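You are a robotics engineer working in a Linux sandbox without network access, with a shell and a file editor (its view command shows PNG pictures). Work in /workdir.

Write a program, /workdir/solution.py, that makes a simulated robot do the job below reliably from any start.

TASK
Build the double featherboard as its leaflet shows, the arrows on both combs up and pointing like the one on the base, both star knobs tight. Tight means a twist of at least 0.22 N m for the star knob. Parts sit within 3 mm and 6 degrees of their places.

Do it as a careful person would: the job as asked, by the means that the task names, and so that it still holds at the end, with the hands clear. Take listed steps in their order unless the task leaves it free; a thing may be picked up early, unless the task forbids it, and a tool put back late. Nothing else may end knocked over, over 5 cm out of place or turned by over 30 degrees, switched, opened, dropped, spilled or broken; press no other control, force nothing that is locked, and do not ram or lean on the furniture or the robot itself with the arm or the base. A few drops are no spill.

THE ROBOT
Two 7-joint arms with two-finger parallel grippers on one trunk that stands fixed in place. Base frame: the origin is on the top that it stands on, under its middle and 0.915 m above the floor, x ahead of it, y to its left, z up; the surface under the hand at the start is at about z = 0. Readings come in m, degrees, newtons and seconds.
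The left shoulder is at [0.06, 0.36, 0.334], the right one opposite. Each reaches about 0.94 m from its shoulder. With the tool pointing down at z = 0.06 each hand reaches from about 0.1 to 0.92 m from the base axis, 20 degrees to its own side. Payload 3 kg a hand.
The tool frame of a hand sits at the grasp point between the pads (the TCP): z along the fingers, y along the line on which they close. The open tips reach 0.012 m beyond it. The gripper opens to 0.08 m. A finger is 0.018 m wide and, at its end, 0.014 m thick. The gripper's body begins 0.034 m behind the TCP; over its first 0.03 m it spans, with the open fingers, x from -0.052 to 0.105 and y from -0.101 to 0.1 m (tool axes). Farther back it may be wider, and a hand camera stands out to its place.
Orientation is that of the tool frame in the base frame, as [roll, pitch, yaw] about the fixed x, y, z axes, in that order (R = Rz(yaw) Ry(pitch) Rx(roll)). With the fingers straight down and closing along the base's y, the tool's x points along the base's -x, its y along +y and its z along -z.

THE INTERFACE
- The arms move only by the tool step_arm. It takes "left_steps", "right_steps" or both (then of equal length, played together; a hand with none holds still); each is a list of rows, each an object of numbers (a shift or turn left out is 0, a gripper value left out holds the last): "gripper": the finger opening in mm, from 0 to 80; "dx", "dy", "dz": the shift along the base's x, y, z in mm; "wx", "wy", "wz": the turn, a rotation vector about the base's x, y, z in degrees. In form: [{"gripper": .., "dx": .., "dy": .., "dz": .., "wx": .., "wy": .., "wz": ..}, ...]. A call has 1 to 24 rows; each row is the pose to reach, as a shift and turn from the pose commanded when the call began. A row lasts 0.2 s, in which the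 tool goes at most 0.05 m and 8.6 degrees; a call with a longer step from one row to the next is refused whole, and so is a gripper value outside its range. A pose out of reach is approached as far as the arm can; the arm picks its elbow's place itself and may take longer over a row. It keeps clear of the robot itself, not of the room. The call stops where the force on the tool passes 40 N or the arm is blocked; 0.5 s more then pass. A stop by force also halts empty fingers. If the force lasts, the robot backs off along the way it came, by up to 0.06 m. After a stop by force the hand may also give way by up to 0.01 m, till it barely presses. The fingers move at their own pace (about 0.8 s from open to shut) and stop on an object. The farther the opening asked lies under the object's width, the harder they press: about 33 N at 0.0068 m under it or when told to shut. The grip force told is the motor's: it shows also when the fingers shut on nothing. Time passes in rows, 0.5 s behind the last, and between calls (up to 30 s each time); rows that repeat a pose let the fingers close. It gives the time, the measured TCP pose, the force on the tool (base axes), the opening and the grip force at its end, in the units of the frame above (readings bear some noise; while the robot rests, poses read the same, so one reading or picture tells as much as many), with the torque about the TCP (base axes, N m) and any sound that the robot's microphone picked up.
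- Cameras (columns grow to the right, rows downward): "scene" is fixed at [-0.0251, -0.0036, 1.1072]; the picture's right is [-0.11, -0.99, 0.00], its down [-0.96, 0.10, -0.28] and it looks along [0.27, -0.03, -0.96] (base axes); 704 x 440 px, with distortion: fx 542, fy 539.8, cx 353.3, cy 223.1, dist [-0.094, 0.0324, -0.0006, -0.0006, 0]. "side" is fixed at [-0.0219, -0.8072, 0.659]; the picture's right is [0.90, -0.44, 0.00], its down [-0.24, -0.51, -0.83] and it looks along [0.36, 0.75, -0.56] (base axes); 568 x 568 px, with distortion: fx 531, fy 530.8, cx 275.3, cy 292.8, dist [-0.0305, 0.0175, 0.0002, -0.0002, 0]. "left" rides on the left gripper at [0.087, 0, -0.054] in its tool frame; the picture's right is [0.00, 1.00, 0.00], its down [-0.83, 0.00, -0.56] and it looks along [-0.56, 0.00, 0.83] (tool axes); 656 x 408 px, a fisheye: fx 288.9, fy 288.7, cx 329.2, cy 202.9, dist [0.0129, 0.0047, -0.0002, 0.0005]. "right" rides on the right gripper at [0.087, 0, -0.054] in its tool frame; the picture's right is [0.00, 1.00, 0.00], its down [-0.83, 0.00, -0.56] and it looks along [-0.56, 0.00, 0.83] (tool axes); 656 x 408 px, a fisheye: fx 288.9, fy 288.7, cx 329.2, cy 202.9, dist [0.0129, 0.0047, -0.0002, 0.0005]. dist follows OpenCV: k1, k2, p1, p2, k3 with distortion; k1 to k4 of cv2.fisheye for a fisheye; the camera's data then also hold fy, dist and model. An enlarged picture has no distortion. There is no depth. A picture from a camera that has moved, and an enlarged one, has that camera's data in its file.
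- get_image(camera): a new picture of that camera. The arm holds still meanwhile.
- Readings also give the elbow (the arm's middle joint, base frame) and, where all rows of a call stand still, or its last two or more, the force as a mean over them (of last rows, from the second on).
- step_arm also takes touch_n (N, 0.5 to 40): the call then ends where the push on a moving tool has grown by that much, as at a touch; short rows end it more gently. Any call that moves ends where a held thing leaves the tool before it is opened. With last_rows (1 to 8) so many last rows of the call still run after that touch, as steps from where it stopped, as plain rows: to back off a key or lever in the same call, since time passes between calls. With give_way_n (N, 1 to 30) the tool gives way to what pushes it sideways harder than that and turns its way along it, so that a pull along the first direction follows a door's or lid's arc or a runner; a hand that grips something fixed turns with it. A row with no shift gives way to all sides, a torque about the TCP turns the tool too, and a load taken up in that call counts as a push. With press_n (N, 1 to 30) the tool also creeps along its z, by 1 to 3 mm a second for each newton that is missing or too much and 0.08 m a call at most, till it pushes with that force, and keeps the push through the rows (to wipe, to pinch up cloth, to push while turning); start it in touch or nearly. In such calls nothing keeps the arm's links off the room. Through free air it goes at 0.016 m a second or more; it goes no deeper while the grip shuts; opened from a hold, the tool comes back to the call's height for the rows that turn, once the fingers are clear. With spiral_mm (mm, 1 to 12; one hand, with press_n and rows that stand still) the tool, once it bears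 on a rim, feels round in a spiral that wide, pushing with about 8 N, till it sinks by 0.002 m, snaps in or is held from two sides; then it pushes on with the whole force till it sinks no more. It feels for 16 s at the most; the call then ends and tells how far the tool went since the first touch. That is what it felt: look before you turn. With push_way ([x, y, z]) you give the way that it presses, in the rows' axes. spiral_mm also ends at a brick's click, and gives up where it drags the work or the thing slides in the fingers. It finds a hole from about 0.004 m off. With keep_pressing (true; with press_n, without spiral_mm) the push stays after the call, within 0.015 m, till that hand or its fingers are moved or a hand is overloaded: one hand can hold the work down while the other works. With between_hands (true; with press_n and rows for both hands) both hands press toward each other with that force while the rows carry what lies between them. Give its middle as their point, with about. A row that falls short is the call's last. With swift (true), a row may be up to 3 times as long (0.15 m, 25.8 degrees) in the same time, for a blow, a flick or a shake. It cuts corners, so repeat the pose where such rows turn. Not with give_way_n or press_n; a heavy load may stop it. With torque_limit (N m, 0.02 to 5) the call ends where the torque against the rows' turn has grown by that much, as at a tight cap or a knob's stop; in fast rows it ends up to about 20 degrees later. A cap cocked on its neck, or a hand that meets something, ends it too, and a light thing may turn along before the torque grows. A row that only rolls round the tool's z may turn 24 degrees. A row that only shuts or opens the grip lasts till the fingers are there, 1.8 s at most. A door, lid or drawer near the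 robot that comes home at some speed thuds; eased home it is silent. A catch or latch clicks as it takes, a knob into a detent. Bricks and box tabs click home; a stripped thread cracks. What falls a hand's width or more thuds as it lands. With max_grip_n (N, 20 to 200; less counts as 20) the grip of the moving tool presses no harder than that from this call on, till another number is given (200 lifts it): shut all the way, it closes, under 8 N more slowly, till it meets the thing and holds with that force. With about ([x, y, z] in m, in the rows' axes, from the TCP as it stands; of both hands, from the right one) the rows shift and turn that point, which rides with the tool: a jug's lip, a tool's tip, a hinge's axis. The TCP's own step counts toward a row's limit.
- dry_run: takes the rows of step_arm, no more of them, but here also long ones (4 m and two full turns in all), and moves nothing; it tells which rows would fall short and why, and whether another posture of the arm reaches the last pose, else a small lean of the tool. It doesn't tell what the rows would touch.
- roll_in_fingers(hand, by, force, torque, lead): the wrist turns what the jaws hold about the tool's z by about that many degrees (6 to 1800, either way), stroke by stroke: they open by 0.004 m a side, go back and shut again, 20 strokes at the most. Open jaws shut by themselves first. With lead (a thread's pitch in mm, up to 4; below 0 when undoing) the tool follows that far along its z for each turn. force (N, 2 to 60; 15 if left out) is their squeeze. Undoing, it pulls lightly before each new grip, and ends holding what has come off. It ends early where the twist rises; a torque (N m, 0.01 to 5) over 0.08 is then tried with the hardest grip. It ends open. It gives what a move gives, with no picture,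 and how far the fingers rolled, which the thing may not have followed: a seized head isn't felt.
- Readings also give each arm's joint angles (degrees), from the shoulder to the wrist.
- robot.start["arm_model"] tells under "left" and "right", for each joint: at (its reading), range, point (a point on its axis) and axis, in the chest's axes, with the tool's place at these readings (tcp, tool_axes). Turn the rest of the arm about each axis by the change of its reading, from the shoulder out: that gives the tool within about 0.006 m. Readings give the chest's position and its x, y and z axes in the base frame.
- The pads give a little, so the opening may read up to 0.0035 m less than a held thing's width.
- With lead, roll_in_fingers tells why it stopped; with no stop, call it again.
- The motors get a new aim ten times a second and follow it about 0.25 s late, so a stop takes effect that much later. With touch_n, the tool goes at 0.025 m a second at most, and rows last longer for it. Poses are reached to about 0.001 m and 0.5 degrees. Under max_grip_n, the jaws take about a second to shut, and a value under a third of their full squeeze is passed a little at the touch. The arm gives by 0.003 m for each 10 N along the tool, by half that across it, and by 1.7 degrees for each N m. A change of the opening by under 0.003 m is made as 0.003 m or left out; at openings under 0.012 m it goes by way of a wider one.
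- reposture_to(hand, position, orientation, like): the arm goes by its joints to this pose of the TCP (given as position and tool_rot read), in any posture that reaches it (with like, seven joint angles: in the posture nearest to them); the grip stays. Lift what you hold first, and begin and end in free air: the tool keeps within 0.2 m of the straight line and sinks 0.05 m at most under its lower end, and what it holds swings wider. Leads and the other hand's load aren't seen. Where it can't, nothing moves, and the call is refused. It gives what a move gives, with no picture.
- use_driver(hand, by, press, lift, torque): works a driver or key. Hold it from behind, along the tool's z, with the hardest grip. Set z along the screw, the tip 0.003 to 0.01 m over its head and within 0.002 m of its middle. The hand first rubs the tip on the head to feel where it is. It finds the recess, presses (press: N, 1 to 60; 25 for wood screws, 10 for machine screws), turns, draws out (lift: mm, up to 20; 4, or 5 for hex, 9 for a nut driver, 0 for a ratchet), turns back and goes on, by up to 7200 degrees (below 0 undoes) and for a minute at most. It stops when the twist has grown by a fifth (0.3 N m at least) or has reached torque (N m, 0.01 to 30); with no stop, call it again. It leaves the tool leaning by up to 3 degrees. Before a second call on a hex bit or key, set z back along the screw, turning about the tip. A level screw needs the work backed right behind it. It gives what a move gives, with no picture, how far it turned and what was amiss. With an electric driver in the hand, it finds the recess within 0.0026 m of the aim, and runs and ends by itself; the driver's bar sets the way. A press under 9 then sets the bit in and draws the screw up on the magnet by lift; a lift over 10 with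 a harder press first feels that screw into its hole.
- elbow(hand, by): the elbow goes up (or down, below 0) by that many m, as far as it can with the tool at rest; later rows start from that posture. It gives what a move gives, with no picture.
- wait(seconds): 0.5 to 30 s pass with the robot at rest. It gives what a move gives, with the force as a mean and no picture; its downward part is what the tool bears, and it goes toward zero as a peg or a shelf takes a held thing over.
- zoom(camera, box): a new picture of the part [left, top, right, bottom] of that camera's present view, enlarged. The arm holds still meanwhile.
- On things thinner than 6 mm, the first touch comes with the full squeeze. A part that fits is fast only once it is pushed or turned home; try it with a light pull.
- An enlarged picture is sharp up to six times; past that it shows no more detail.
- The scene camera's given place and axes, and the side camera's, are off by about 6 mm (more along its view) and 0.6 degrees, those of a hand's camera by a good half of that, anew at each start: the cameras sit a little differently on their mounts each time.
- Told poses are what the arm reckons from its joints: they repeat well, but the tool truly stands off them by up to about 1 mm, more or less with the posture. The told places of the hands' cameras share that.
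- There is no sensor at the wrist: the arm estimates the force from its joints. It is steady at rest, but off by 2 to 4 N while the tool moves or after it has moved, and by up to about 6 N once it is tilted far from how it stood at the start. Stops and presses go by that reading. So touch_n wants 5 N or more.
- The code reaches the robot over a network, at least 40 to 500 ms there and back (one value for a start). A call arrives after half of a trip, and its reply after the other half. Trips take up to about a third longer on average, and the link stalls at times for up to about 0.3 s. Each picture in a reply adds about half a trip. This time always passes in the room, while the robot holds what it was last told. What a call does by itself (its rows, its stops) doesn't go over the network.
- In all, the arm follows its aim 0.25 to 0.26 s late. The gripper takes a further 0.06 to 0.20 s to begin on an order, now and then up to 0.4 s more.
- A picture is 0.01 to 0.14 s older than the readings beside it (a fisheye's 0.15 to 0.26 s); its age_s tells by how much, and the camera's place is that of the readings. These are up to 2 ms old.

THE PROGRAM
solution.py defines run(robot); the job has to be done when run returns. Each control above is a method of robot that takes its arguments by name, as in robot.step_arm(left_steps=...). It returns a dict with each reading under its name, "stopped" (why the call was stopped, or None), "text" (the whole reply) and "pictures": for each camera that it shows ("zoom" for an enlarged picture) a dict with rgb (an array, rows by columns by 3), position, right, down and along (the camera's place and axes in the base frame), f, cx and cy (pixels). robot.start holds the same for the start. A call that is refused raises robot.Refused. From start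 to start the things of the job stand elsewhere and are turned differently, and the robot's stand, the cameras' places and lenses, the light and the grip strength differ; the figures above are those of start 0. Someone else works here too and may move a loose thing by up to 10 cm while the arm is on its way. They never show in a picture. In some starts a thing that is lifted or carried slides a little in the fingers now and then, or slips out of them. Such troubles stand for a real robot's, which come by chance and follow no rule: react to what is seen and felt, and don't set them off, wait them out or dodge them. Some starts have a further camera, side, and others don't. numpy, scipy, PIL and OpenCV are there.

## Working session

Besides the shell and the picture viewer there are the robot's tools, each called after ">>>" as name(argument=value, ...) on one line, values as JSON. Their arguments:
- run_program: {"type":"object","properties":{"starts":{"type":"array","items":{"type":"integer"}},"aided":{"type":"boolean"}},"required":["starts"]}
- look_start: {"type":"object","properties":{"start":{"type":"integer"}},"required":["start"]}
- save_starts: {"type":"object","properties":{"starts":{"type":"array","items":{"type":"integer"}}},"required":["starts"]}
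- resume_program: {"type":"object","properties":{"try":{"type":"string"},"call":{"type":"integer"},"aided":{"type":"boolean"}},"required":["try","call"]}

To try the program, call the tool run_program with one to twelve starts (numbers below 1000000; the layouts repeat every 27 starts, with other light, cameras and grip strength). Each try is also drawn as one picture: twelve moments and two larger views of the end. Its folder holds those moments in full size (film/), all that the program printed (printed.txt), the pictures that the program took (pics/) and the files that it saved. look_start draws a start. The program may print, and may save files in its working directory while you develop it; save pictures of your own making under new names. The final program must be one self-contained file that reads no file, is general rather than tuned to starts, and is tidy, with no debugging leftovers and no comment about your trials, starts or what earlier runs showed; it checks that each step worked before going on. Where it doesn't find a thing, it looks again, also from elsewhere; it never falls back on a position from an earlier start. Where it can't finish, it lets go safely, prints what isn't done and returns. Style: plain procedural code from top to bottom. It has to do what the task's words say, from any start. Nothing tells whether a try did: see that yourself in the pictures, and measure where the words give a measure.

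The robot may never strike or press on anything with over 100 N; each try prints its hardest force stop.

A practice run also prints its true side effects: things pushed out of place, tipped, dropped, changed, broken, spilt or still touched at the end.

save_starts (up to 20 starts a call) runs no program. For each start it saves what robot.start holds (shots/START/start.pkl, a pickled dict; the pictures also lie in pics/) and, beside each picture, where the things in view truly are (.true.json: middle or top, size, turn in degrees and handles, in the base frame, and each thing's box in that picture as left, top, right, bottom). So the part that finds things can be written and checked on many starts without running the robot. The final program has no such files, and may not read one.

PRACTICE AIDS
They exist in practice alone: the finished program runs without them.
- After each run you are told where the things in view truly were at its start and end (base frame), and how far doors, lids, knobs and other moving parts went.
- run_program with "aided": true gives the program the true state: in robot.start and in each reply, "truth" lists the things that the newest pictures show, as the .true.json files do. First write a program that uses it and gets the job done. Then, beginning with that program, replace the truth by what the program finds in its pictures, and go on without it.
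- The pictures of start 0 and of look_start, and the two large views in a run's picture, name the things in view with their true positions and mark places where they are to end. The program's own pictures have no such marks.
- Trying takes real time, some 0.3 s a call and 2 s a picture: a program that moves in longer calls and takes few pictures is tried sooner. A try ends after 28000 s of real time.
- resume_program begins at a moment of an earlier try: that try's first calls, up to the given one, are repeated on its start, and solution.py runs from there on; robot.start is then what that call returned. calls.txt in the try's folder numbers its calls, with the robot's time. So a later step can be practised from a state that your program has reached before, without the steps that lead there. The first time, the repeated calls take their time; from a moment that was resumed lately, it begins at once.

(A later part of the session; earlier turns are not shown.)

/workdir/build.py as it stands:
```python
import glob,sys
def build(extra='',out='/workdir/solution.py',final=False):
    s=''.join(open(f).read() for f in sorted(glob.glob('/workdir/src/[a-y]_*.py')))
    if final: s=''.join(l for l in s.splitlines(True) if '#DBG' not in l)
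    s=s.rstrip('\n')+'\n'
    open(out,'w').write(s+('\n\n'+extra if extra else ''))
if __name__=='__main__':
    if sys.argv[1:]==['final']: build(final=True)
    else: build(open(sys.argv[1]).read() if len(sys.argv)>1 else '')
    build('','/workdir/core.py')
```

```bash
cd /workdir; cat src/h_plan.py src/i_hand.py
```

```text
# ---------------------------------------------------------------- planning
# A grip says how a hand holds a part: its kind, its pose T in the tool frame, and the width between the fingers.

TOP_COMB = PLATE + COMB + SPACER

# The places on the base, in the leaflet's order. The upper comb leans its weight a little back onto the spacers.
PLACES = [Record(name=name, kind=name.split()[-1], spot=np.array(spot)) for name, spot in (
    ("lower comb", (0, 0, PLATE)),
    ("first spacer", (0, STUD_Y, PLATE + COMB)), ("second spacer", (0, -STUD_Y, PLATE + COMB)),
    ("upper comb", (-0.0009, 0, TOP_COMB)),
    ("first washer", (0, STUD_Y, TOP_COMB + COMB)), ("second washer", (0, -STUD_Y, TOP_COMB + COMB)),
    ("first knob", (0, -STUD_Y, TOP_COMB + COMB + WASHER)), ("second knob", (0, STUD_Y, TOP_COMB + COMB + WASHER)))]
UPPER_COMB, KNOBS = PLACES[3], PLACES[6:]

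THREAD_START = STUD_TOP - 0.005
HOVER = 0.08
LEANS = (0, 10, -10, 22, -22, 28, 35, -35, -42, -48)
RESTS = {"comb": (0, 180), "spacer": (0, 90), "washer": (0,), "knob": (0, 90, 180)}


def across(first, step):
    return [turn(UP, a)[:, 0] for a in range(first, 180, step)]


# Where the fingers may close on a part: point, direction, width, how far the TCP may stand back from the point, a cost.
PINCHES = {
    "comb": [((0.0145, y, 0.007), (1, 0, 0), 0.056, (0.009, 0.0115), 1000 * abs(y)) for y in (0, -0.03, 0.03, -0.052, 0.052)]
    + [((x, 0, 0.007), UP, COMB, (0.002, 0.007), 60) for x in (0, 0.028)],
    "spacer": [((0, 0, 0.01), way, 0.022, (0.007, 0.0095), 0) for way in across(0, 15)]
    + [((0, 0, 0.01), UP, SPACER, (0.005, 0.008), 60)],
    "washer": [((0, 0, 0.001), way, 0.024, (0.007, 0.0135), 0) for way in across(0, 15)],
    "knob": [((0, 0, 0.018), way, 0.0355, (0.003, 0.0085), 0) for way in across(30, 60)]
    + [((0, 0, 0.018), way, 0.039, (0.003, 0.0085), 40) for way in across(0, 60)]
    + [((0, 0, 0.002), way, 0.0192, (0.003, 0.006), 40) for way in across(0, 30)]}


def base_pose():
    if not lying("base"):
        raise Trouble("the base is not where it was")
    return lying("base")[0].T


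def backed(T, distance):
    return T @ pose([0, 0, -distance])


def right_way_up(kind, T, up=UP):
    """A ring has no top and no front: of its equal poses, the one with z most nearly up and y across that."""
    if kind not in ("spacer", "washer"):
        return T
    z = T[:3, 2] * (1 if T[:3, 2] @ up >= 0 else -1)
    y = unit(np.cross(z, [1, 0, 0]) if angle(z, up) < 8 else np.cross(up, z))
    axes = np.c_[np.cross(y, z), y, z]
    return pose(middle_of(kind, T) - axes @ SHAPES[kind].middle, axes)


def grips_on(kind, T, blocks):
    """The grips that an open hand can take on a part at T, the best first; each has its cost and its opening."""
    grips, points = [], apply(T, SHAPES[kind].edges[::2, :3])
    blocks = [one for one in blocks if distance_to_blocks(T[None, :3, 3], [one])[0] < 0.25]
    for point, way, width, backs, cost in PINCHES[kind]:
        way, shut = T[:3, :3] @ way, hand_balls(width + 0.004)
        for y, lean in itertools.product((way, -way) if abs(way[2]) < 0.35 else (), LEANS):
            z = unit(y * y[2] - UP)
            axes = np.c_[np.cross(y, z), y, z] @ turn([0, 1, 0], -lean)
            ways = list(itertools.product(range(len(backs)), (0, -0.004, 0.004, -0.007, 0.007)))
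            poses = [pose(apply(T, point) + axes @ [aside, 0, -backs[k]], axes) for k, aside in ways]
            options = []
            for spare in (0.018, 0.008):
                balls = hand_balls(min(width + spare, WIDEST))
                options += [(cost + 2 * abs(lean) + 60 * k + 8000 * abs(aside) + 5000 * (0.018 - spare) + 20000 * max(0, 0.005 - room),
                             at, width + spare, backs[k], balls)
                            for (k, aside), at, room in zip(ways, poses, tool_clearance(poses, balls, blocks)) if room > 0.0012]
            for price, at, wide, back, balls in sorted(options, key=lambda option: option[0])[:4]:
                if (ball_gaps(points, apply(at, shut[:, :3]), shut[:, 3]).min() > 0
                        and (tool_clearance([backed(at, d) for d in (0.02, 0.05, HOVER)], balls, blocks) > (0.002, 0.004, 0.012)).all()):
                    grips.append(Record(kind=kind, T=inverse(at) @ T, width=width, opening=wide, cost=price, feels=back > FINGERTIP))
                    break
    return sorted(grips, key=lambda grip: grip.cost)


FREE_GRIPS = {kind: grips_on(kind, pose(UP), []) for kind in ("comb", "knob")}


def tool_for(grip, place, yaw):
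    """The tool's pose that has a part at its place, or a knob at the start of its thread. A comb leaves no choice of yaw."""
    T = base_pose() @ pose(np.r_[place.spot[:2], THREAD_START] if grip.kind == "knob" else place.spot)
    if grip.kind != "comb":
        T = pose(T[:3, 3], turn(UP, yaw + 90 - heading(grip.T[1, :3])))
    return T @ inverse(grip.T)


def viewpoint_for(grip, place, seat):
    """The tool's pose from which the camera sees both the part in the hand and the studs."""
    height = STUD_TOP + 0.022 - (THREAD_START if grip.kind == "knob" else place.spot[2])
    return shifted(seat, base_pose()[:3, :3] @ [0.09 * (grip.kind == "comb"), 0, height])


def hides_base(hand, grip, at):
    """Whether the part in a hand at that pose keeps its camera from seeing the base's arrow."""
    arrow_rim, camera = apply(base_pose(), BASE_ARROW[:, :3]), (at @ now.seat[hand])[:3, 3]
    return behind_shape(arrow_rim, camera, grip.kind, at @ grip.T, 0.002).mean() > 0.6


def plan_fitting(hand, grip, place, near):
    """How a hand with that grip best brings the part to its place, or None."""
    lean = angle(grip.T[:3, 2], -UP)
    if lean > (9 if grip.kind == "knob" else 36):
        return None
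    blocks, balls, plans = obstacles(level=True), hand_balls(min(grip.width + 0.012, WIDEST)), []
    for yaw in (0,) if grip.kind == "comb" else (0, 30, -30, 60, -60, 90, -90, 135, -135, 180):
        if plans and abs(yaw) > abs(plans[0].yaw) + 30:
            break
        seat = tool_for(grip, place, yaw)
        viewpoint = viewpoint_for(grip, place, seat)
        drops = np.array([0] if grip.kind == "knob" else [0, 0.002, 0.004, 0.006])
        room = tool_clearance([shifted(seat, drop * UP) for drop in drops], balls, blocks)
        if grip.kind == "knob":
            room = room.clip(max=tool_clearance([tool_for(grip, place, a) for a in range(0, 360, 20)], balls, blocks).min())
        prices = np.where(room > 0.0008, 12000 * drops + 15000 * np.maximum(0, 0.004 - room), np.inf)
        can_see = tool_clearance([viewpoint], balls, blocks)[0] > 0.015 and not hides_base(hand, grip, viewpoint)
        if np.isfinite(prices.min()) and can_see:
            found = best_posture(hand, [viewpoint, seat], blocks, near)
            if found:
                plans.append(Record(cost=found[0] + prices.min() + 0.7 * abs(yaw) + lean, posture=found[1],
                                    yaw=yaw, drop=drops[prices.argmin()]))
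    return min(plans, key=lambda plan: plan.cost, default=None)


def plan_meeting(giver, grip, theirs, near):
    """The postures in which two hands best meet, pointing at each other, with a part between them. Or None."""
    taker, blocks, plans = other(giver), obstacles(), []
    for y, spin in itertools.product((0, -0.14, 0.14), range(5, 360, 90)):
        middle = np.array([now.board[0, 3] + 0.06, y, 0.23])
        at = pose(middle, turn([1, 0, 0], -90 * MIRROR[giver]) @ turn(UP, spin))
        at_theirs = at @ grip.T @ inverse(theirs.T)
        if min(tool_clearance([T], cover_with(held), blocks)[0] for T, held in ((at, grip), (at_theirs, theirs))) < 0.025:
            continue
        giving = best_posture(giver, [at, backed(at, HOVER)], blocks, near)
        taking = giving and best_posture(taker, [backed(at_theirs, HOVER), at_theirs], blocks, joints(taker))
        if taking:
            over_base = max(0, 0.15 - abs(y - base_pose()[1, 3]))
            plans.append(Record(cost=giving[0] + taking[0] + 500 * over_base, giving=giving[1], taking=taking[1], grip=theirs))
    return min(plans, key=lambda plan: plan.cost, default=None)


def plan_handover(giver, grip, place, near):
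    """How a part that is held from below best goes over to the other hand, so that this one can fit it. Or None."""
    if angle(grip.T[:3, 2], UP) > 36 or grip.kind not in FREE_GRIPS:
        return None
    mine, options = hand_balls(min(grip.width + 0.018, WIDEST)), []
    for theirs in FREE_GRIPS[grip.kind]:
        if options and theirs.cost > options[0][1].cost + 25:
            break
        balls = hand_balls(min(theirs.opening, WIDEST))
        centres = np.array([apply(backed(grip.T @ inverse(theirs.T), d), balls[:, :3]) for d in (0, 0.02)])
        if (ball_gaps(centres, mine[:, :3], mine[:, 3]) - balls[:, 3]).min() > 0.004:
            fitting = plan_fitting(other(giver), theirs, place, joints(other(giver)))
            if fitting:
                options.append((fitting.cost + theirs.cost, theirs))
    for cost, theirs in sorted(options, key=lambda option: option[0]):
        meeting = plan_meeting(giver, grip, theirs, near)
        if meeting:
            meeting.cost += cost
            return meeting
    return None


def free_spots(kind, start):
    """Spots on the kit board with room for a part: well away from other things, and not far from start."""
    grid = np.array(list(itertools.product(np.linspace(-0.1, 0.1, 9), np.linspace(-0.32, 0.32, 25), [BOARD_TOP])))
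    spots = apply(now.board, grid)
    room = distance_to_blocks(spots + 0.004 * UP, obstacles()[2:]) - (0.04 if kind == "comb" else 0.02)
    from_base = np.linalg.norm((spots - base_pose()[:3, 3])[:, :2], axis=1)
    cost = (np.linalg.norm((spots - start)[:, :2], axis=1) + 8 * np.maximum(0, 0.05 - room)
            + 3 * np.maximum(0, 0.2 - from_base) + 2 * np.abs(grid[:, 0] + 0.01))
    chosen = []
    for k in np.argsort(cost):
        if room[k] > 0.005 and from_base[k] > 0.14 and all(np.linalg.norm(spots[k] - spot) > 0.055 for spot in chosen):
            chosen.append(spots[k])
    return chosen[:8]


def effort_to_stand_up(kind, T, blocks):
    """What it costs a hand to get at a part on its side, leaning far over its top end so as to stand it up."""
    costs = [np.inf]
    for top, hand in itertools.product((T[:3, 2], -T[:3, 2])[:1 + (kind == "spacer")], HANDS):
        at = pose(middle_of(kind, T) + 0.01 * UP, tool_axes(heading(top), LEANS[-1]))
        if tool_clearance([at, backed(at, HOVER)], hand_balls(0.05), blocks).min() > 0.005:
            costs += (best_posture(hand, [backed(at, HOVER), at], blocks, joints(hand)) or [])[:1]
    return min(costs)


def plan_setting_down(hand, grip, rest, near, slack=15):
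    """How a hand best puts a part on the kit board, tilted by about that angle of rest. Or None."""
    blocks, balls = obstacles(), hand_balls(min(grip.width + 0.012, WIDEST))
    tilts = {lean: angle((tool_axes(0, lean) @ grip.T[:3, :3])[:, 2], UP) for lean in (0, *range(-48, 36, 4), 35)}
    misses = {lean: abs((min(tilt, 180 - tilt) if grip.kind in ("spacer", "washer") else tilt) - rest) for lean, tilt in tilts.items()}
    leans = sorted((lean for lean in misses if misses[lean] <= slack), key=lambda lean: misses[lean] + 0.2 * abs(lean))
    spots = free_spots(grip.kind, tool_at(hand, near)[:3, 3]) if leans else []
    for lean, spot in itertools.product(leans[:1] + leans[2::2], spots):
        plans = []
        for yaw in range(-135, 181, 45):
            T = lay(grip.kind, tool_axes(yaw, lean) @ grip.T[:3, :3], spot)
            poses = [shifted(T @ inverse(grip.T), drop * UP) for drop in (0, 0.003, 0.006)]
            poses = [at for at, room in zip(poses, tool_clearance(poses, balls, blocks)) if room > 0.0008]
            if poses and distance_to_blocks(apply(T, SHAPES[grip.kind].edges[::4, :3]), blocks[2:]).min() > 0.008:
                found = best_posture(hand, [shifted(poses[0], HOVER * UP), poses[0]], blocks, near)
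                cost = found[0] + (effort_to_stand_up(grip.kind, T, blocks) if rest == 90 else 0) if found else np.inf
                if np.isfinite(cost):
                    plans.append(Record(cost=cost + 6 * misses[lean], posture=found[1], at=poses[0], T=T))
        if plans:
            return min(plans, key=lambda plan: plan.cost)
    return None


def plan_picking(thing, place):
    """The best hand, grip and posture for a part: to fit it at once, by way of the other hand, or to put it down better."""
    T, blocks = right_way_up(thing.kind, thing.T), obstacles(but=thing)
    grips = grips_on(thing.kind, T, blocks)
    sequels = [(plan_fitting, place), (plan_handover, place)] if thing.kind == place.kind else []
    sequels += [(plan_setting_down, rest) for rest in RESTS[thing.kind]]
    starts = {}
    for awkward, (plan_sequel, aim) in itertools.product((False, True), sequels):
        plans = []
        for number, grip in enumerate(grips):
            if (grip.cost > 200) != awkward:
                continue
            if plans and grip.cost > plans[0].grip.cost + 35:
                break
            at = T @ inverse(grip.T)
            for hand in HANDS:
                if any(tried == hand and is_close(at, where) for tried, where in now.failed_grasps):
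                    continue
                if (number, hand) not in starts:
                    starts[number, hand] = best_posture(hand, [backed(at, HOVER), at], blocks, joints(hand))
                start = starts[number, hand]
                if start and all(grip.cost + start[0] < plan.first_cost + 50 for plan in plans):
                    sequel = plan_sequel(hand, grip, aim, start[1])
                    if sequel:
                        plans.append(Record(first_cost=grip.cost + start[0], cost=grip.cost + start[0] + sequel.cost,
                                            hand=hand, grip=grip, posture=start[1], at=at, sequel=plan_sequel))
        if plans:
            return min(plans, key=lambda plan: plan.cost)
    if now.failed_grasps:
        now.failed_grasps = []
        return plan_picking(thing, place)
    raise NoRoom(f"no hand can take the {thing.kind} at {T[:3, 3].round(3)}")


def plan_pushing(thing, way, distance, blocks):
    """How the shut fingers of a hand best push a part that far along that way; one on edge is pushed over. Or None."""
    points, middle = apply(thing.T, SHAPES[thing.kind].edges[:, :3]), middle_of(thing.kind, thing.T)
    bottom, top = points[:, 2].min(), points[:, 2].max()
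    heights = np.arange(top - 0.02 if top - bottom > 0.04 else bottom + 0.002, max(top - 0.007, bottom + 0.003), 0.006)
    asides = (0, 0.012, -0.012, 0.022, -0.022) if thing.kind == "comb" else (0,)
    across_way, balls, options = np.cross(UP, way), hand_balls(0.002), []
    for height, aside in itertools.product(heights, asides):
        ahead = (np.abs((points - middle) @ across_way - aside) < 0.017) & (points[:, 2] > height - 0.003)
        if not ahead.any() or len(options) > 5:
            continue
        start = middle + aside * across_way - (((middle - points[ahead]) @ way).max() + 0.023) * way
        for yaw, lean in itertools.product((0, 90, 180, 270), (0, 20, -20, -35)):
            at = pose([*start[:2], height + FINGERTIP + 0.003 * (lean != 0)], tool_axes(heading(way) + yaw, lean))
            stations = [shifted(at, HOVER * UP), at, shifted(at, (distance + 0.009) * way)]
            path = [shifted(at, d * way) for d in np.arange(0, distance + 0.01, 0.008)]
            path += [shifted(T, z * UP) for T in stations[1:] for z in (0.02, 0.05, HOVER)]
            if tool_clearance([at], balls, blocks_of([thing]))[0] > 0.002 and tool_clearance(path, balls, blocks).min() > 0.001:
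                options.append((4000 * abs(aside) + 2 * abs(lean), stations))
    plans = []
    for (cost, stations), hand in itertools.product(sorted(options, key=lambda option: option[0])[:4], HANDS):
        found = best_posture(hand, stations, blocks, joints(hand))
        if found:
            plans.append(Record(cost=cost + found[0] / 2, hand=hand, posture=found[1], at=stations[1], way=way, distance=distance))
    return min(plans, key=lambda plan: plan.cost, default=None)


def plan_shoving(thing):
    """How a part that no hand can take is best pushed to where one can, or at least to more room. Or None."""
    kind, plans = thing.kind, []
    blocks = [one for one in obstacles(but=thing) if distance_to_blocks(thing.T[None, :3, 3], [one])[0] < 0.4]
    points = apply(thing.T, SHAPES[kind].edges[::3, :3]) + 0.005 * UP
    on_edge = kind == "comb" and abs(thing.T[2, 2]) < 0.5
    for bearing, distance in itertools.product(range(0, 360, 30), (0.04, 0.08, 0.125) if kind == "comb" else (0.025, 0.05)):
        way = base_pose()[:3, :3] @ turn(UP, bearing)[:, 0]
        room = [distance_to_blocks(points + d * way, blocks).min() for d in np.arange(0, distance + 0.001, 0.005)]
        end = shifted(thing.T, distance * way)
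        plan = min(room) > min(room[0], 0.003) - 0.002 and plan_pushing(thing, way, distance, blocks)
        if plan:
            grips = [] if on_edge else grips_on(kind, right_way_up(kind, end), blocks)
            off_board = np.abs(apply(inverse(now.board), middle_of(kind, end))[:2]) > BOARD_SIZE[:2] / 2 - 0.02
            plan.cost += min([250] + [grip.cost for grip in grips]) + 400 * distance + 150 * off_board.any()
            plan.cost -= 3000 * min(0.03, distance_to_blocks(points + distance * way, blocks[2:]).min())
            plan.cost -= 400 * on_edge * abs(way @ thing.T[:3, 2])
            plans.append(plan)
    return min(plans, key=lambda plan: plan.cost, default=None)



# ---------------------------------------------------------------- handling parts

def look_closely(hand, thing):
    """Measures a part anew from the hand that hovers over it. Tells whether it is there."""
    kind, others = thing.kind, known(but=thing)
    middle = middle_of(kind, thing.T)
    view = view_of(hand, middle, SHAPES[kind].radius + 0.03)
    if kind == "comb":
        merit, T = fit_large(view, kind, thing.T, others)
    else:
        merit, T = identify(view, kind, view_pixels(view, middle), 0.018, others, WAYS[kind][0] + [thing.T[:3, :3]], False)
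    flip = np.diag([1, 1, 1] if T[2, 2] > 0 else [1, -1, -1])
    for ground in surfaces(middle_of(kind, T), UP, SHAPES[kind].radius * 0.8, others):
        on_ground = inverse(ground) @ T
        flat = ground @ lay(kind, upright(on_ground[:3, :3] @ flip) @ flip, middle_of(kind, on_ground) * [1, 1, 0])
        if turn_between(flat, T) < 8 and abs(middle_of(kind, flat)[2] - middle_of(kind, T)[2]) < 0.004:
            T = refine([view], kind, flat, [8, 8, 0.1, 0.1, 0.1, 10], ground[:3, :3], (8, 5, 3, 2, 2), others)
            break
    dbg('hover', hand, kind, f'{merit:.2f}', 'then', f'{support(view, kind, T, others):.2f}', 'colour', has_its_colour(view, kind, T, others), 'at', middle_of(kind, T), 'moved', 1000 * (middle_of(kind, T) - middle_of(kind, thing.T)), 'tilt', round(angle(T[:3, 2], UP))); draw(view, [(kind, T, others)], 'hover')  #DBG
    thing.T = T
    return merit > FAIR[kind]


def look_at_held(hand):
    """Measures how the part sits in the fingers now, for it may have slid."""
    grip, at = now.held[hand], tool(hand)
    kind, expected = grip.kind, at @ grip.T
    view = view_of(hand, middle_of(kind, expected), SHAPES[kind].radius + 0.015)

    def fitted(guess):
        T = refine([view], kind, guess, [2, 0.5, 2, 1, 6, 2], at[:3, :3], searches=(12, 8, 5, 3, 2, 2))
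        return support(view, kind, T), T

    merit, T = fitted(expected)
    first = merit  #DBG
    if merit < 0.55:
        sight = view.T[:3, 2]
        guesses = [shifted(at @ pose(axes=turn([0, 1, 0], a)) @ grip.T, depth * sight)
                   for a in (0, 8, -8, 18, -18, 30, -30, 45, -45) for depth in (0, -0.004, 0.004, -0.008, 0.008)]
        matches = sorted((slide_match(view, kind, guess, 0.012, normal=sight) for guess in guesses), key=lambda match: -match[0])
        merit, T = max([(merit + 0.08, T)] + [fitted(guess) for _, guess in matches[:5]], key=lambda fit: fit[0])
    dbg('held', hand, kind, f'{first:.2f} {merit:.2f}', 'shift', 1000 * (middle_of(kind, T) - middle_of(kind, expected)) @ at[:3, :3], 'turn', Rotation.from_matrix(T[:3, :3] @ expected[:3, :3].T).as_rotvec(degrees=True) @ at[:3, :3]); draw(view, [(kind, T, ())], 'held')  #DBG
    if merit > 0.3:
        grip.T = right_way_up(kind, inverse(at) @ T, -UP)


def is_near(hand, T, posture):
    """Whether a short straight move brings the hand to that pose and about to that posture."""
    return is_close(tool(hand), T) and joint_distance(joints(hand), posture) < 40


def feel_toward(hand, T):
    """Moves gently to T. Tells whether the hand got there without meeting anything."""
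    for _ in range(2):
        if not slide(hand, T, stride=0.003, rest=1, touch_n=8):
            return True
    return np.linalg.norm(tool(hand)[:3, 3] - T[:3, 3]) < 0.003


def lower(hand, by, touch, stride=0.0015):
    """Lowers the hand by that much, or till it touches. Tells whether it touched."""
    return by > 0 and bool(slide(hand, shifted(tool(hand), -by * UP), stride=stride, rest=1, touch_n=touch))


def rise(hand, height):
    if tool(hand)[2, 3] < height:
        glide(hand, shifted(tool(hand), (height - tool(hand)[2, 3]) * UP), stride=0.015)


def grasp(hand, grip, at):
    """From the pose that hovers over it, goes to a part and shuts the fingers on it."""
    set_grip(hand, grip.opening)
    glide(hand, backed(at, HOVER))
    glide(hand, backed(at, 0.025))
    arrived = feel_toward(hand, at)
    if arrived:
        lower(hand, 0.009 * grip.feels, touch=6, stride=0.0005)
        set_grip(hand, 0)
    dbg('grasp', hand, grip.kind, arrived, 'opening', opening(hand), 'off', 1000 * (inverse(tool(hand)) @ at)[:3, 3])  #DBG
    if not arrived or not -0.0045 < opening(hand) - grip.width < 0.0045:
        set_grip(hand, grip.opening)
        glide(hand, backed(at, HOVER))
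        raise Trouble(f"the {hand} hand got no proper hold of a {grip.kind}")
    now.held[hand] = Record(kind=grip.kind, width=opening(hand), T=shifted(grip.T, (inverse(tool(hand)) @ at)[:3, 3] * [1, 0, 1]))


def release(hand, spare=0.012):
    grip, now.held[hand] = now.held[hand], None
    set_grip(hand, grip.width + spare)


def pick_up(thing, place):
    """Takes a part from the bench and lifts it. Returns the hand."""
    now.spot, plan = middle_of(thing.kind, thing.T), None
    try:
        plan = plan_picking(thing, place)
        for _ in range(3):
            dbg('plan', plan.hand, thing.kind, plan.sequel.__name__, 'lean', round(angle(plan.at[:3, 2], -UP)), 'yaw', round(heading(plan.at[:3, 1]) - 90), 'cost', round(plan.grip.cost), round(plan.cost))  #DBG
            travel(plan.hand, plan.posture)
            if not look_closely(plan.hand, thing):
                raise Trouble(f"the {thing.kind} is not where it was")
            plan = plan_picking(thing, place)
            if is_near(plan.hand, backed(plan.at, HOVER), plan.posture):
                break
        else:
            travel(plan.hand, plan.posture)
        grasp(plan.hand, plan.grip, plan.at)
    except Trouble as trouble:
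        now.failed_grasps += [(plan.hand, plan.at)] if plan else []
        now.misses += [] if isinstance(trouble, Refusal) else [now.spot]
        raise
    finally:
        forget(thing)
    rise(plan.hand, plan.at[2, 3] + 0.02)
    glide(plan.hand, backed(plan.at, HOVER), stride=0.015)
    return plan.hand


def shove(thing):
    """Pushes a part with the shut fingers to where a hand can take it."""
    plan = plan_shoving(thing)
    if plan is None:
        raise Trouble(f"the {thing.kind} can neither be taken nor pushed clear")
    dbg('shove', plan.hand, thing.kind, plan.way * plan.distance, 'lean', round(angle(plan.at[:3, 2], -UP)), 'at', plan.at[:3, 3])  #DBG
    hand = plan.hand
    travel(hand, plan.posture)
    set_grip(hand, 0)
    glide(hand, shifted(plan.at, 0.03 * UP))
    feel_toward(hand, plan.at)
    lower(hand, 0.009 * (thing.kind == "washer"), touch=6, stride=0.0005)
    slide(hand, shifted(tool(hand), (plan.distance + 0.009) * plan.way), stride=0.004, touch_n=14)
    now.spot = middle_of(thing.kind, thing.T) + plan.distance * plan.way
    slide(hand, shifted(tool(hand), 0.003 * UP - 0.005 * plan.way))
    rise(hand, plan.at[2, 3] + HOVER)


def hand_over(giver, place, plan):
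    """Passes the part to the other hand. Returns that hand."""
    taker, grip = other(giver), now.held[giver]
    travel(giver, plan.giving)
    set_grip(taker, plan.grip.opening)
    follow_way(taker, plan.taking)
    look_at_held(giver)
    at = tool(giver) @ grip.T @ inverse(plan.grip.T)
    if not is_near(taker, backed(at, HOVER), plan.taking):
        follow_way(taker, (best_posture(taker, [backed(at, HOVER), at], obstacles(), joints(taker)) or (0, plan.taking))[1])
    grasp(taker, plan.grip, at)
    release(giver, 0.018)
    glide(giver, backed(tool(giver), HOVER))
    return taker


def put_down(hand):
    """Puts the part in a hand on a free spot of the kit board, upright if that can be done."""
    grip = now.held[hand]
    look_at_held(hand)
    ways = [(rest, 18) for rest in RESTS[grip.kind]] + [(0, 180)]
    plan = next(filter(None, (plan_setting_down(hand, grip, rest, joints(hand), slack) for rest, slack in ways)), None)
    if plan is None:
        raise Trouble(f"there is no spot for the {grip.kind} in the {hand} hand")
    dbg('put down', hand, grip.kind, 'tilt', round(angle(plan.T[:3, 2], UP)), 'at', middle_of(grip.kind, plan.T), 'lean', round(angle(plan.at[:3, 2], -UP)))  #DBG
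    travel(hand, plan.posture)
    glide(hand, shifted(plan.at, 0.02 * UP))
    if not lower(hand, 0.016, touch=8, stride=0.003):
        lower(hand, 0.008, touch=6, stride=0.0006)
    T = tool(hand) @ grip.T
    release(hand)
    add_thing(grip.kind, T, 1.0)
    glide(hand, backed(tool(hand), 0.03))
    rise(hand, plan.at[2, 3] + HOVER)
```

```bash
cd /workdir; cat src/j_fit.py src/k_run.py
```

```text
# ---------------------------------------------------------------- fitting parts on the base

PITCH = 0.00125
TIGHT = 0.22
KNOB_OPENING, KNOB_HOVER = 0.054, 0.065


def locate_base(hand):
    """Measures anew where the base stands. Tells whether the hand's camera shows it about where it was."""
    B, base = base_pose(), lying("base")[0]
    view = view_of(hand, apply(B, [-0.02, 0, 0.035]), 0.11)
    others = known(but=base) + [Record(kind=grip.kind, T=tool(holder) @ grip.T) for holder, grip in now.held.items() if grip]
    for yaw in (0, -10, 10):
        merit, T = fit_large(view, "base", B @ pose(axes=turn(UP, yaw)), others)
        dbg('base', hand, f'{merit:.2f}', 'at', T[:3, 3], 'moved', 1000 * (T[:3, 3] - B[:3, 3]), 'yaw', round(heading(T[:3, 0]), 1)); draw(view, [('base', T, others)], 'base')  #DBG
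        if merit > FAIR["base"]:
            base.T = T
            return True
    return False


def sittings(place):
    """The poses in which a part may sit at its place. A comb that is not yet clamped droops on its feathers' side."""
    if place.kind == "knob":
        return [pose(place.spot + z * UP, turn(UP, spin)) for z in (0, 0.004, 0.008) for spin in range(0, 60, 12)]
    pivot = np.array([0.011, 0, TOP_COMB] if place.spot[2] >= TOP_COMB else [0.014, 0, PLATE])
    return [pose(pivot, turn([0, 1, 0], droop)) @ pose(place.spot - pivot) for droop in (0, 6, 12, 17)]


def look_at_place(hand, place):
    """The best support, and the pose on the base, for the part at a place; and all other parts that are known."""
    B, kind = base_pose(), place.kind
    guesses = [B @ T for T in sittings(place)]
    middle = middle_of(kind, guesses[0])
    others = [thing for thing in known() if thing.kind != kind or np.linalg.norm(middle_of(kind, thing.T) - middle) > 0.014]
    view = view_of(hand, middle, SHAPES[kind].radius + 0.015)
    guesses += [slide_match(view, kind, T, 0.004, others)[1] for T in guesses if kind == "washer"]
    slack = {"comb": [5, 2, 1, 1, 4, 4], "knob": [0.7, 0.7, 4, 1, 1, 12]}.get(kind, [1.5, 1.5, 1, 3, 3, 1])
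    fits = [refine([view], kind, T, slack, B[:3, :3], searches=(12, 8, 5, 3, 2, 2), others=others) for T in guesses]
    merit, T = max(((support(view, kind, T, others), T) for T in fits), key=lambda fit: fit[0])
    draw(view, [(kind, T, others)], 'inspect')  #DBG
    return merit, inverse(B) @ T, others


def inspect(hand, place):
    """Notes the part at a place as fitted if the hand's camera shows it sitting there. Tells whether it does.

    One that is on its stud but sits badly is noted as a loose part, to be taken off again.
    """
    locate_base(hand)
    kind, (merit, T, others) = place.kind, look_at_place(hand, place)
    off = T[:3, 3] - place.spot
    sits = merit > FAIR[kind] - 0.1 and np.hypot(*off[:2]) < 0.004 and -0.003 < off[2] < (0.011 if kind == "knob" else 0.006)
    if kind == "comb":
        sits &= abs(T[0, 3]) < 0.0025 and abs(heading(T[:3, 0])) < 3.5
    dbg('inspect', hand, place.name, f'{merit:.2f}', sits, 'off', 1000 * off, 'tilt', round(angle(T[:3, 2], UP), 1), 'yaw', round(heading(T[:3, 0]), 1))  #DBG
    if sits or merit > FAIR[kind]:
        now.things = [thing for thing in now.things if any(thing is kept for kept in others)]
    if sits:
        now.fitted[place.name] = Record(kind=kind, spot=place.spot, T=T if kind in ("knob", "comb") else pose(place.spot))
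    elif merit > FAIR[kind] and place.name not in now.fitted:
        add_thing(kind, base_pose() @ T, 2.0)
    return sits


def held_on_base(hand):
    """The pose of the part in a hand, in the base's frame."""
    return inverse(base_pose()) @ tool(hand) @ now.held[hand].T


def yaw_of(hand):
    return heading(tool(hand)[:3, 1]) - 90


def windup(hand):
    """How far a hand that points down has to roll back to have the best room for half a turn clockwise."""
    return MIRROR[hand] * (joints(hand)[6] - (JOINT_LOW[6] + JOINT_HIGH[6]) / 2) + 90


def face_base(hand):
    """Rolls a hand that points down till its camera is on the robot's side, where the combs do not hide the base."""
    roll(hand, windup(hand) + (-yaw_of(hand) - windup(hand) + 260) % 360 - 260)


def thread_on_stud(hand, place, plan):
    """From the viewpoint, brings the part's hole over the stud and lowers it till the stud is in it. Tells whether it is."""
    grip = now.held[hand]
    if grip.kind == "knob":
        roll(hand, windup(hand))
    seat = tool_for(grip, place, yaw_of(hand))
    at_tip = shifted(seat, (STUD_TOP - (THREAD_START if grip.kind == "knob" else place.spot[2])) * UP)
    glide(hand, shifted(at_tip, 0.022 * UP))
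    glide(hand, shifted(at_tip, 0.005 * UP), stride=0.01, rest=2)
    dbg('over the stud', 1000 * (tool(hand)[:3, 3] - at_tip[:3, 3]))  #DBG
    lower(hand, 0.013, touch=7)
    dbg('lowered', 1000 * held_on_base(hand)[:3, 3], now.reply['stopped'])  #DBG
    for feeling in ({}, {"spiral_mm": 3}):
        if held_on_base(hand)[2, 3] > STUD_TOP - 0.003:
            play(hand, [{}] * 3, press_n=8, push_way=[0, 0, -1], **feeling)
            dbg('SPIRAL', feeling, 1000 * held_on_base(hand)[:3, 3], [l for l in now.reply['text'].split('\n') if 'since' in l], now.reply[hand + '_force'])  #DBG
    if held_on_base(hand)[2, 3] > STUD_TOP - 0.003 or grip.kind == "knob":
        return held_on_base(hand)[2, 3] <= STUD_TOP - 0.003
    goal = place.spot[2] + plan.drop
    for _ in range(3):
        if not lower(hand, held_on_base(hand)[2, 3] - goal - 0.005, touch=10, stride=0.004):
            break
    lower(hand, held_on_base(hand)[2, 3] - goal + 0.002, touch=6, stride=0.001)
    dbg('seated', 1000 * held_on_base(hand)[:3, 3], 'goal', goal, now.reply['stopped'])  #DBG
    return held_on_base(hand)[2, 3] < goal + 0.005


def centre_comb(hand, place, lift):
    """Shifts the comb in the hand along its slots till it sits as the leaflet shows, lifting it that much meanwhile."""
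    for _ in range(2):
        locate_base(hand)
        look_at_held(hand)
        B, T = base_pose(), held_on_base(hand)
        off, askew = T[0, 3] - place.spot[0], heading(T[:3, 0])
        dbg('centre', 1000 * T[:3, 3], askew)  #DBG
        if abs(off) < 0.0007 and abs(askew) < 1:
            return
        at = B @ pose(T[:3, 3] - [off, 0, 0], turn(UP, -askew) @ T[:3, :3]) @ inverse(now.held[hand].T)
        rise(hand, tool(hand)[2, 3] + lift)
        slide(hand, shifted(at, lift * UP), stride=0.001, rest=1, touch_n=6)
        lower(hand, 1.5 * lift, touch=6, stride=0.001)


def stroke(hand, press, degrees=180, **options):
    """Turns the knob in a hand clockwise, following its thread. Tells whether it came to a stop."""
    angles = np.r_[0, 0, np.linspace(0, degrees, 23)[1:]]
    rows = [{"wz": -float(a), "dz": -1000 * (press + PITCH * float(a) / 360)} for a in angles]
    return bool(play(hand, rows, **options))


def fit(hand, place, plan):
    """Puts the part in a hand on its place, lets go and looks at it."""
    grip, now.spot = now.held[hand], base_pose()[:3, 3]
    travel(hand, plan.posture)
    for tried in range(4):
        if not locate_base(hand):
            raise Trouble("the base is not where it was")
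        look_at_held(hand)
        plan = plan_fitting(hand, grip, place, joints(hand))
        if plan is None:
            raise Trouble(f"the {grip.kind} cannot be fitted as it sits in the hand")
        dbg('fitting', hand, 'yaw', plan.yaw, 'drop', plan.drop, 'cost', round(plan.cost))  #DBG
        viewpoint = viewpoint_for(grip, place, tool_for(grip, place, plan.yaw))
        if is_near(hand, viewpoint, joints(hand) if tried else plan.posture):
            glide(hand, viewpoint)
            if thread_on_stud(hand, place, plan):
                break
            rise(hand, viewpoint[2, 3])
        travel(hand, plan.posture)
    else:
        raise Trouble(f"the {grip.kind} does not go onto the stud")
    if grip.kind == "comb":
        centre_comb(hand, place, lift=0.002)
    if grip.kind == "knob":
        stroke(hand, 0.002, torque_limit=0.6, about=(tool(hand)[:3, :3] @ grip.T[:3, 3]).tolist())
    release(hand, 0.016 if grip.kind == "knob" else 0.012)
    rise(hand, viewpoint[2, 3] + 0.015)
    if grip.kind == "knob":
        face_base(hand)
    if not inspect(hand, place):
        raise Trouble(f"the {place.name} is not seen to sit in its place")


def wring(hand, idle):
    """Turns a knob on in small steps, pressing so that the base stays put.

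    Tells whether the knob prised the fingers apart, which takes more twist than is asked, and whether the twist read high.
    """
    play(hand, [{"dz": -3.0}, {"dz": -6.0}, {"dz": -6.0}])
    twists, openings = [0.0] * 6, [opening(hand)]
    for _ in range(12):
        stopped = play(hand, [{"wz": -1.0}, {"wz": -2.0}, {"wz": -2.0}])
        twists.append(twist(hand) - idle)
        openings.append(opening(hand))
        prised = openings[-1] - min(openings) > 0.0007 and twists[-1] > TIGHT
        if prised or stopped or np.mean(twists[-4:]) > 3 * TIGHT:
            break
    dbg('wring', prised, (100 * np.array(twists[6:])).round().astype(int), (1e4 * np.array(openings)).round().astype(int), 'idle', round(idle, 2), 'force', now.reply[hand + '_force'], now.reply[hand + '_grasp_force'])  #DBG
    return prised, np.mean(twists[-4:]) > 2 * TIGHT


def hover_over_knob(place):
    """Brings the best hand over a knob that is on its stud and looks at that. Returns the hand."""
    now.spot = base_pose()[:3, 3]
    above = pose(apply(base_pose(), place.spot + KNOB_HOVER * UP), tool_axes(0))
    options = [(best_posture(hand, [above, shifted(above, -0.045 * UP)], obstacles(), joints(hand)), hand) for hand in HANDS]
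    options = [(found[0], hand, found[1]) for found, hand in options if found]
    if not options:
        raise Trouble(f"no hand reaches the {place.name}")
    _, hand, posture = min(options, key=lambda option: option[0])
    travel(hand, posture)
    set_grip(hand, KNOB_OPENING)
    if not inspect(hand, place):
        raise Trouble(f"the {place.name} is not seen on its stud")
    return hand


def take_knob(hand, T, back, force):
    """Rolls the hand back by about that angle and shuts it on two flats of the knob at T. Returns the idle twist."""
    flats = heading(T[:3, 0])
    roll(hand, back + (flats - yaw_of(hand) - back + 30) % 60 - 30)
    at = pose(T[:3, 3] + 0.021 * UP, tool_axes(yaw_of(hand) + (flats - yaw_of(hand) + 30) % 60 - 30))
    if tool(hand)[2, 3] > at[2, 3] + 0.025:
        glide(hand, shifted(at, 0.02 * UP))
    if not feel_toward(hand, at):
        raise Trouble("the fingers do not get round the knob")
    idle = twist(hand)
    set_grip(hand, 0, force)
    if not 0.032 < opening(hand) < 0.042:
        raise Trouble("the fingers got no hold of the knob")
    return idle


def leave_knob(hand, place):
    set_grip(hand, KNOB_OPENING)
    rise(hand, apply(base_pose(), place.spot)[2] + KNOB_HOVER)


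def screw_down(hand, place):
    """Turns a knob, grip by grip, till it comes to a stop, and then wrings it. Returns what the wringing tells."""
    T, idle, wrung = base_pose() @ now.fitted[place.name].T, [0.0], 0
    is_snug = place.name in now.tight
    while True:
        idle.append(take_knob(hand, T, windup(hand), force=20))
        start, to_go = yaw_of(hand), (inverse(base_pose()) @ T)[2, 3] - place.spot[2]
        if is_snug:
            prised, reads_high = wring(hand, np.mean(idle))
            is_snug, wrung = False, wrung + 1
            if prised or reads_high or wrung == 2:
                return prised, reads_high
        else:
            is_snug = stroke(hand, 0.005, torque_limit=0.65 if to_go > 0.0015 else 0.35) or to_go < -0.0012
            is_snug = is_snug or (start - yaw_of(hand) + 90) % 360 < 180
            dbg('stroke', hand, round(start), round(yaw_of(hand)), 'snug', is_snug, 'to go', round(1000 * to_go, 1), 'opening', opening(hand), 'twist', twist(hand), now.reply[hand + '_force'])  #DBG
        sunk = PITCH * ((start - yaw_of(hand) + 90) % 360 - 90) / 360
        T = pose(T[:3, 3] - sunk * UP, turn(UP, yaw_of(hand)))
        set_grip(hand, KNOB_OPENING)


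def tighten(place):
    """Screws a knob that sits on its stud down, and notes it as tight if it proves so.

    It does if it prises the fingers apart, or if it turns the base along while that is pressed onto the board.
    """
    hand = hover_over_knob(place)
    before = base_pose()
    try:
        prised, reads_high = screw_down(hand, place)
    finally:
        leave_knob(hand, place)
    face_base(hand)
    now.tight.discard(place.name)
    if not inspect(hand, place):
        raise Trouble(f"the {place.name} is not seen on its stud")
    is_down = now.fitted[place.name].T[2, 3] < place.spot[2] + 0.002
    if is_down and (prised or reads_high and turn_between(before, base_pose()) > 3):
        now.tight.add(place.name)
        merit, T, _ = look_at_place(hand, UPPER_COMB)
        now.comb_off = np.linalg.norm(T[:2, 3]) if merit > FAIR["comb"] else now.comb_off
        dbg('watch', f'{merit:.2f}', 1000 * (T[:3, 3] - [0, 0, TOP_COMB]), 'tilt', round(angle(T[:3, 2], UP), 1), 'yaw', round(heading(T[:3, 0]), 1))  #DBG


def ease(place):
    """Undoes a knob by a third of a turn."""
    hand = hover_over_knob(place)
    now.tight.discard(place.name)
    try:
        take_knob(hand, base_pose() @ now.fitted[place.name].T, windup(hand) - 150, force=200)
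        stroke(hand, 0.007, degrees=-120)
    finally:
        leave_knob(hand, place)
    face_base(hand)
    locate_base(hand)


def true_up(knob):
    """Eases the knob that holds the upper comb and centres that again, for it may creep as it is drawn down level."""
    ease(knob)
    comb = now.fitted.pop(UPPER_COMB.name)
    comb.T = pose(comb.spot)
    try:
        plan = plan_picking(Record(kind="comb", T=base_pose() @ comb.T), UPPER_COMB)
    finally:
        now.fitted[UPPER_COMB.name] = comb
    travel(plan.hand, plan.posture)
    if not locate_base(plan.hand):
        raise Trouble("the base is not where it was")
    grasp(plan.hand, plan.grip, base_pose() @ comb.T @ inverse(plan.grip.T))
    try:
        centre_comb(plan.hand, UPPER_COMB, lift=0)
    finally:
        if now.held[plan.hand]:
            release(plan.hand, 0.018)
    glide(plan.hand, backed(tool(plan.hand), HOVER))


# ---------------------------------------------------------------- the job

HALVES = {"left": (-0.025, 0.19, BOARD_TOP), "right": (-0.025, -0.25, BOARD_TOP)}


def begin(robot):
    now.robot, now.reply, now.random = robot, robot.start, np.random.default_rng(0)
    now.held, now.things, now.fitted, now.tight, now.comb_off = dict.fromkeys(HANDS), [], {}, set(), 0.0
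    now.board, now.board_colour, now.spot, now.misses, now.failed_grasps = None, {}, None, [], []
    now.mount = {camera: np.eye(4) for camera in robot.start["pictures"]}
    now.first = {camera: label(picture, camera) for camera, picture in robot.start["pictures"].items()}
    now.seat = {hand: inverse(tool(hand)) @ camera_pose(now.first[hand]) for hand in HANDS}


def survey():
    """Finds the kit board, then looks over each half of it with the hand of that side."""
    calibrated = {hand: calibrate(hand, now.first[hand]) for hand in HANDS}
    now.board = find_board(now.first.values())
    if now.board is None:
        for hand in HANDS:
            slide(hand, shifted(tool(hand), [0, -0.12 * MIRROR[hand], 0.08]), touch_n=10)
        now.board = find_board([photo(camera) for camera in now.first])
    if now.board is None:
        raise DeadEnd("the kit board is not to be seen")
    for hand, centre in HALVES.items():
        overlook([hand], apply(now.board, centre), 0.45)
        if not calibrated[hand]:
            calibrate(hand, photo(hand))
        scan(hand, apply(now.board, centre), 0.22)


def look_over_base(place, yaw=0, slant=25):
    """Looks closely at the base: how its top comb lies, whether the part for a place is on, and what lies loose on top."""
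    target = apply(base_pose(), [0, 0, place.spot[2]])
    hand = overlook(HANDS, target, 0.26, yaw, slant)
    inspect(hand, place)
    for comb in [comb for comb in PLACES if comb.kind == "comb" and comb.name in now.fitted][-1:]:
        merit, T, _ = look_at_place(hand, comb)
        now.fitted[comb.name].T = T if merit > FAIR["comb"] else now.fitted[comb.name].T
    if any(missing(kind) > 0 for kind in SMALL):
        find_small(view_of(hand, target, 0.13), target, 0.1, thorough=True, on_top=True)
    if missing("comb") > 0:
        find_comb_on_base(hand, base_pose())
    dbg('on top', hand, [(t.kind, (1000 * middle_of(t.kind, t.T)).round().astype(int).tolist(), round(angle(t.T[:3, 2], UP)), round(float(t.merit), 2)) for t in now.things if np.linalg.norm(t.T[:3, 3] - target) < 0.15])  #DBG


def search(kind, place):
    """Looks over the bench, ever more closely and from other sides, till all parts of this kind have turned up."""
    wide = [(centre, 0.45, 0.22, 0, 0, False) for centre in HALVES.values()]
    outer = [((x, y, 0), 0.4, 0.2, 0, 0, False) for x, y in ((-0.2, 0), (-0.05, -0.5), (0, 0.45))]
    close = [((-0.02, y, BOARD_TOP), 0.33, 0.17, yaw, 15, True) for yaw in (60, -60) for y in (0, -0.28, 0.28)]
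    for centre, distance, reach, yaw, slant, thorough in wide + outer + close:
        if missing(kind) <= 0:
            return
        if (centre, distance, reach, yaw, slant, thorough) == close[0]:
            now.misses = []
        try:
            target = apply(now.board, centre)
            scan(overlook(HANDS, target, distance, yaw, slant), target, reach, thorough)
            if missing(kind) > 0 and lying("base") and abs(centre[1]) < 0.1:
                look_over_base(place, 2 * yaw, 2 * slant)
        except Trouble as trouble:
            print("Looking on, as", trouble)
    if not lying(kind) and place.name not in now.fitted:
        raise DeadEnd(f"no {kind} is to be found")


def in_the_way_of(place):
    """The loose parts that lie where a part, or the fingers that bring it, have to go."""
    x, y, z = 1000 * place.spot
    space = mm_block(-42, 71, -80, 80, -5, 200) if place.kind == "comb" else mm_block(x - 38, x + 38, y - 38, y + 38, z + 1, 200)
    to_base = inverse(base_pose())
    return [thing for thing in now.things if thing.kind != "base"
            and distance_to_blocks(apply(to_base @ thing.T, SHAPES[thing.kind].edges[:, :3]), [space]).min() < 0.002]


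def bring_part(place):
    """Picks up the part for a place and fits it. One that is in the way, or lies badly, is put down better instead."""
    search("base", place)
    if not in_the_way_of(place):
        search(place.kind, place)
    if place.name in now.fitted:
        return
    thing = (in_the_way_of(place) + lying(place.kind))[0]
    try:
        hand = pick_up(thing, place)
    except NoRoom as trouble:
        shove(thing)
        raise Trouble(f"{trouble}, so it was pushed")
    for _ in range(2):
        grip = now.held[hand]
        if grip.kind != place.kind or in_the_way_of(place):
            break
        plan = plan_fitting(hand, grip, place, joints(hand))
        if plan:
            return fit(hand, place, plan)
        plan = plan_handover(hand, grip, place, joints(hand))
        if not plan:
            break
        hand = hand_over(hand, place, plan)
    put_down(hand)


def free_hands():
    """Lifts the hands clear of the work and puts down what they hold."""
    for hand in sorted(HANDS, key=lambda hand: now.held[hand] is not None):
        if not now.held[hand] and opening(hand) < 0.03:
            set_grip(hand, 0.03)
        if tool(hand)[2, 2] > -0.5 and not now.held[hand]:
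            slide(hand, backed(tool(hand), 0.05), touch_n=10)
        rise(hand, 0.135)
        if now.held[hand]:
            put_down(hand)


def take_stock(place):
    """After some trouble: frees the hands and looks at what lies where it happened."""
    target, bases = np.r_[now.spot[:2], BOARD_TOP], lying("base")
    free_hands()
    hand = overlook(HANDS, target, 0.38)
    scan(hand, target, 0.19)
    if bases and not lying("base") and missing("comb") > 0:
        find_comb_on_base(hand, bases[0].T)
        confirm_large(hand, "base", bases[0].T)
    search("base", place)
    if np.linalg.norm(base_pose()[:3, 3] - target) < 0.2:
        look_over_base(place)


def attempt(step, place):
    """Takes a step of the work at a place. After a trouble it takes stock, till that goes well."""
    for task in [step] + [take_stock] * 5:
        try:
            return task(place)
        except Trouble as trouble:
            print(f"At the {place.name}: {trouble}")
    raise DeadEnd(f"there is no way to go on with the {place.name}")


def work_at(place):
    """Works at a place till it is done."""
    for _ in range(14):
        attempt(tighten if place.name in now.fitted else bring_part, place)
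        if place.name in (now.tight if place.kind == "knob" else now.fitted):
            return
    raise DeadEnd(f"the {place.name} kept going wrong")


def finish():
    """Leaves both hands empty and clear of the work."""
    for hand in HANDS if now.board is not None else ():
        try:
            free_hands()
            park(hand)
        except Trouble as trouble:
            print("While clearing the hands:", trouble)


def run(robot):
    begin(robot)
    try:
        survey()
        for place in PLACES[:-1]:
            work_at(place)
        for _ in range(3):
            if now.comb_off > 0.002:
                attempt(true_up, KNOBS[0])
                work_at(KNOBS[0])
        work_at(KNOBS[1])
        # Tightening the second knob may have eased the first.
        work_at(KNOBS[0])
    except (Trouble, DeadEnd) as reason:
        print("Stopping:", reason)
    finish()
    undone = [f"the {place.name} is not fitted" for place in PLACES if place.name not in now.fitted]
    undone += [f"the {place.name} is not tight" for place in KNOBS if place.name not in now.tight]
    undone += ["the upper comb is not centred"] * (now.comb_off > 0.003)
    print("Not done: " + ", ".join(undone) if undone else "The featherboard is built and both knobs are tight.")
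```

```bash
cd /workdir; python3 build.py; cp -r src src_v2
```

```text
(no output)
```

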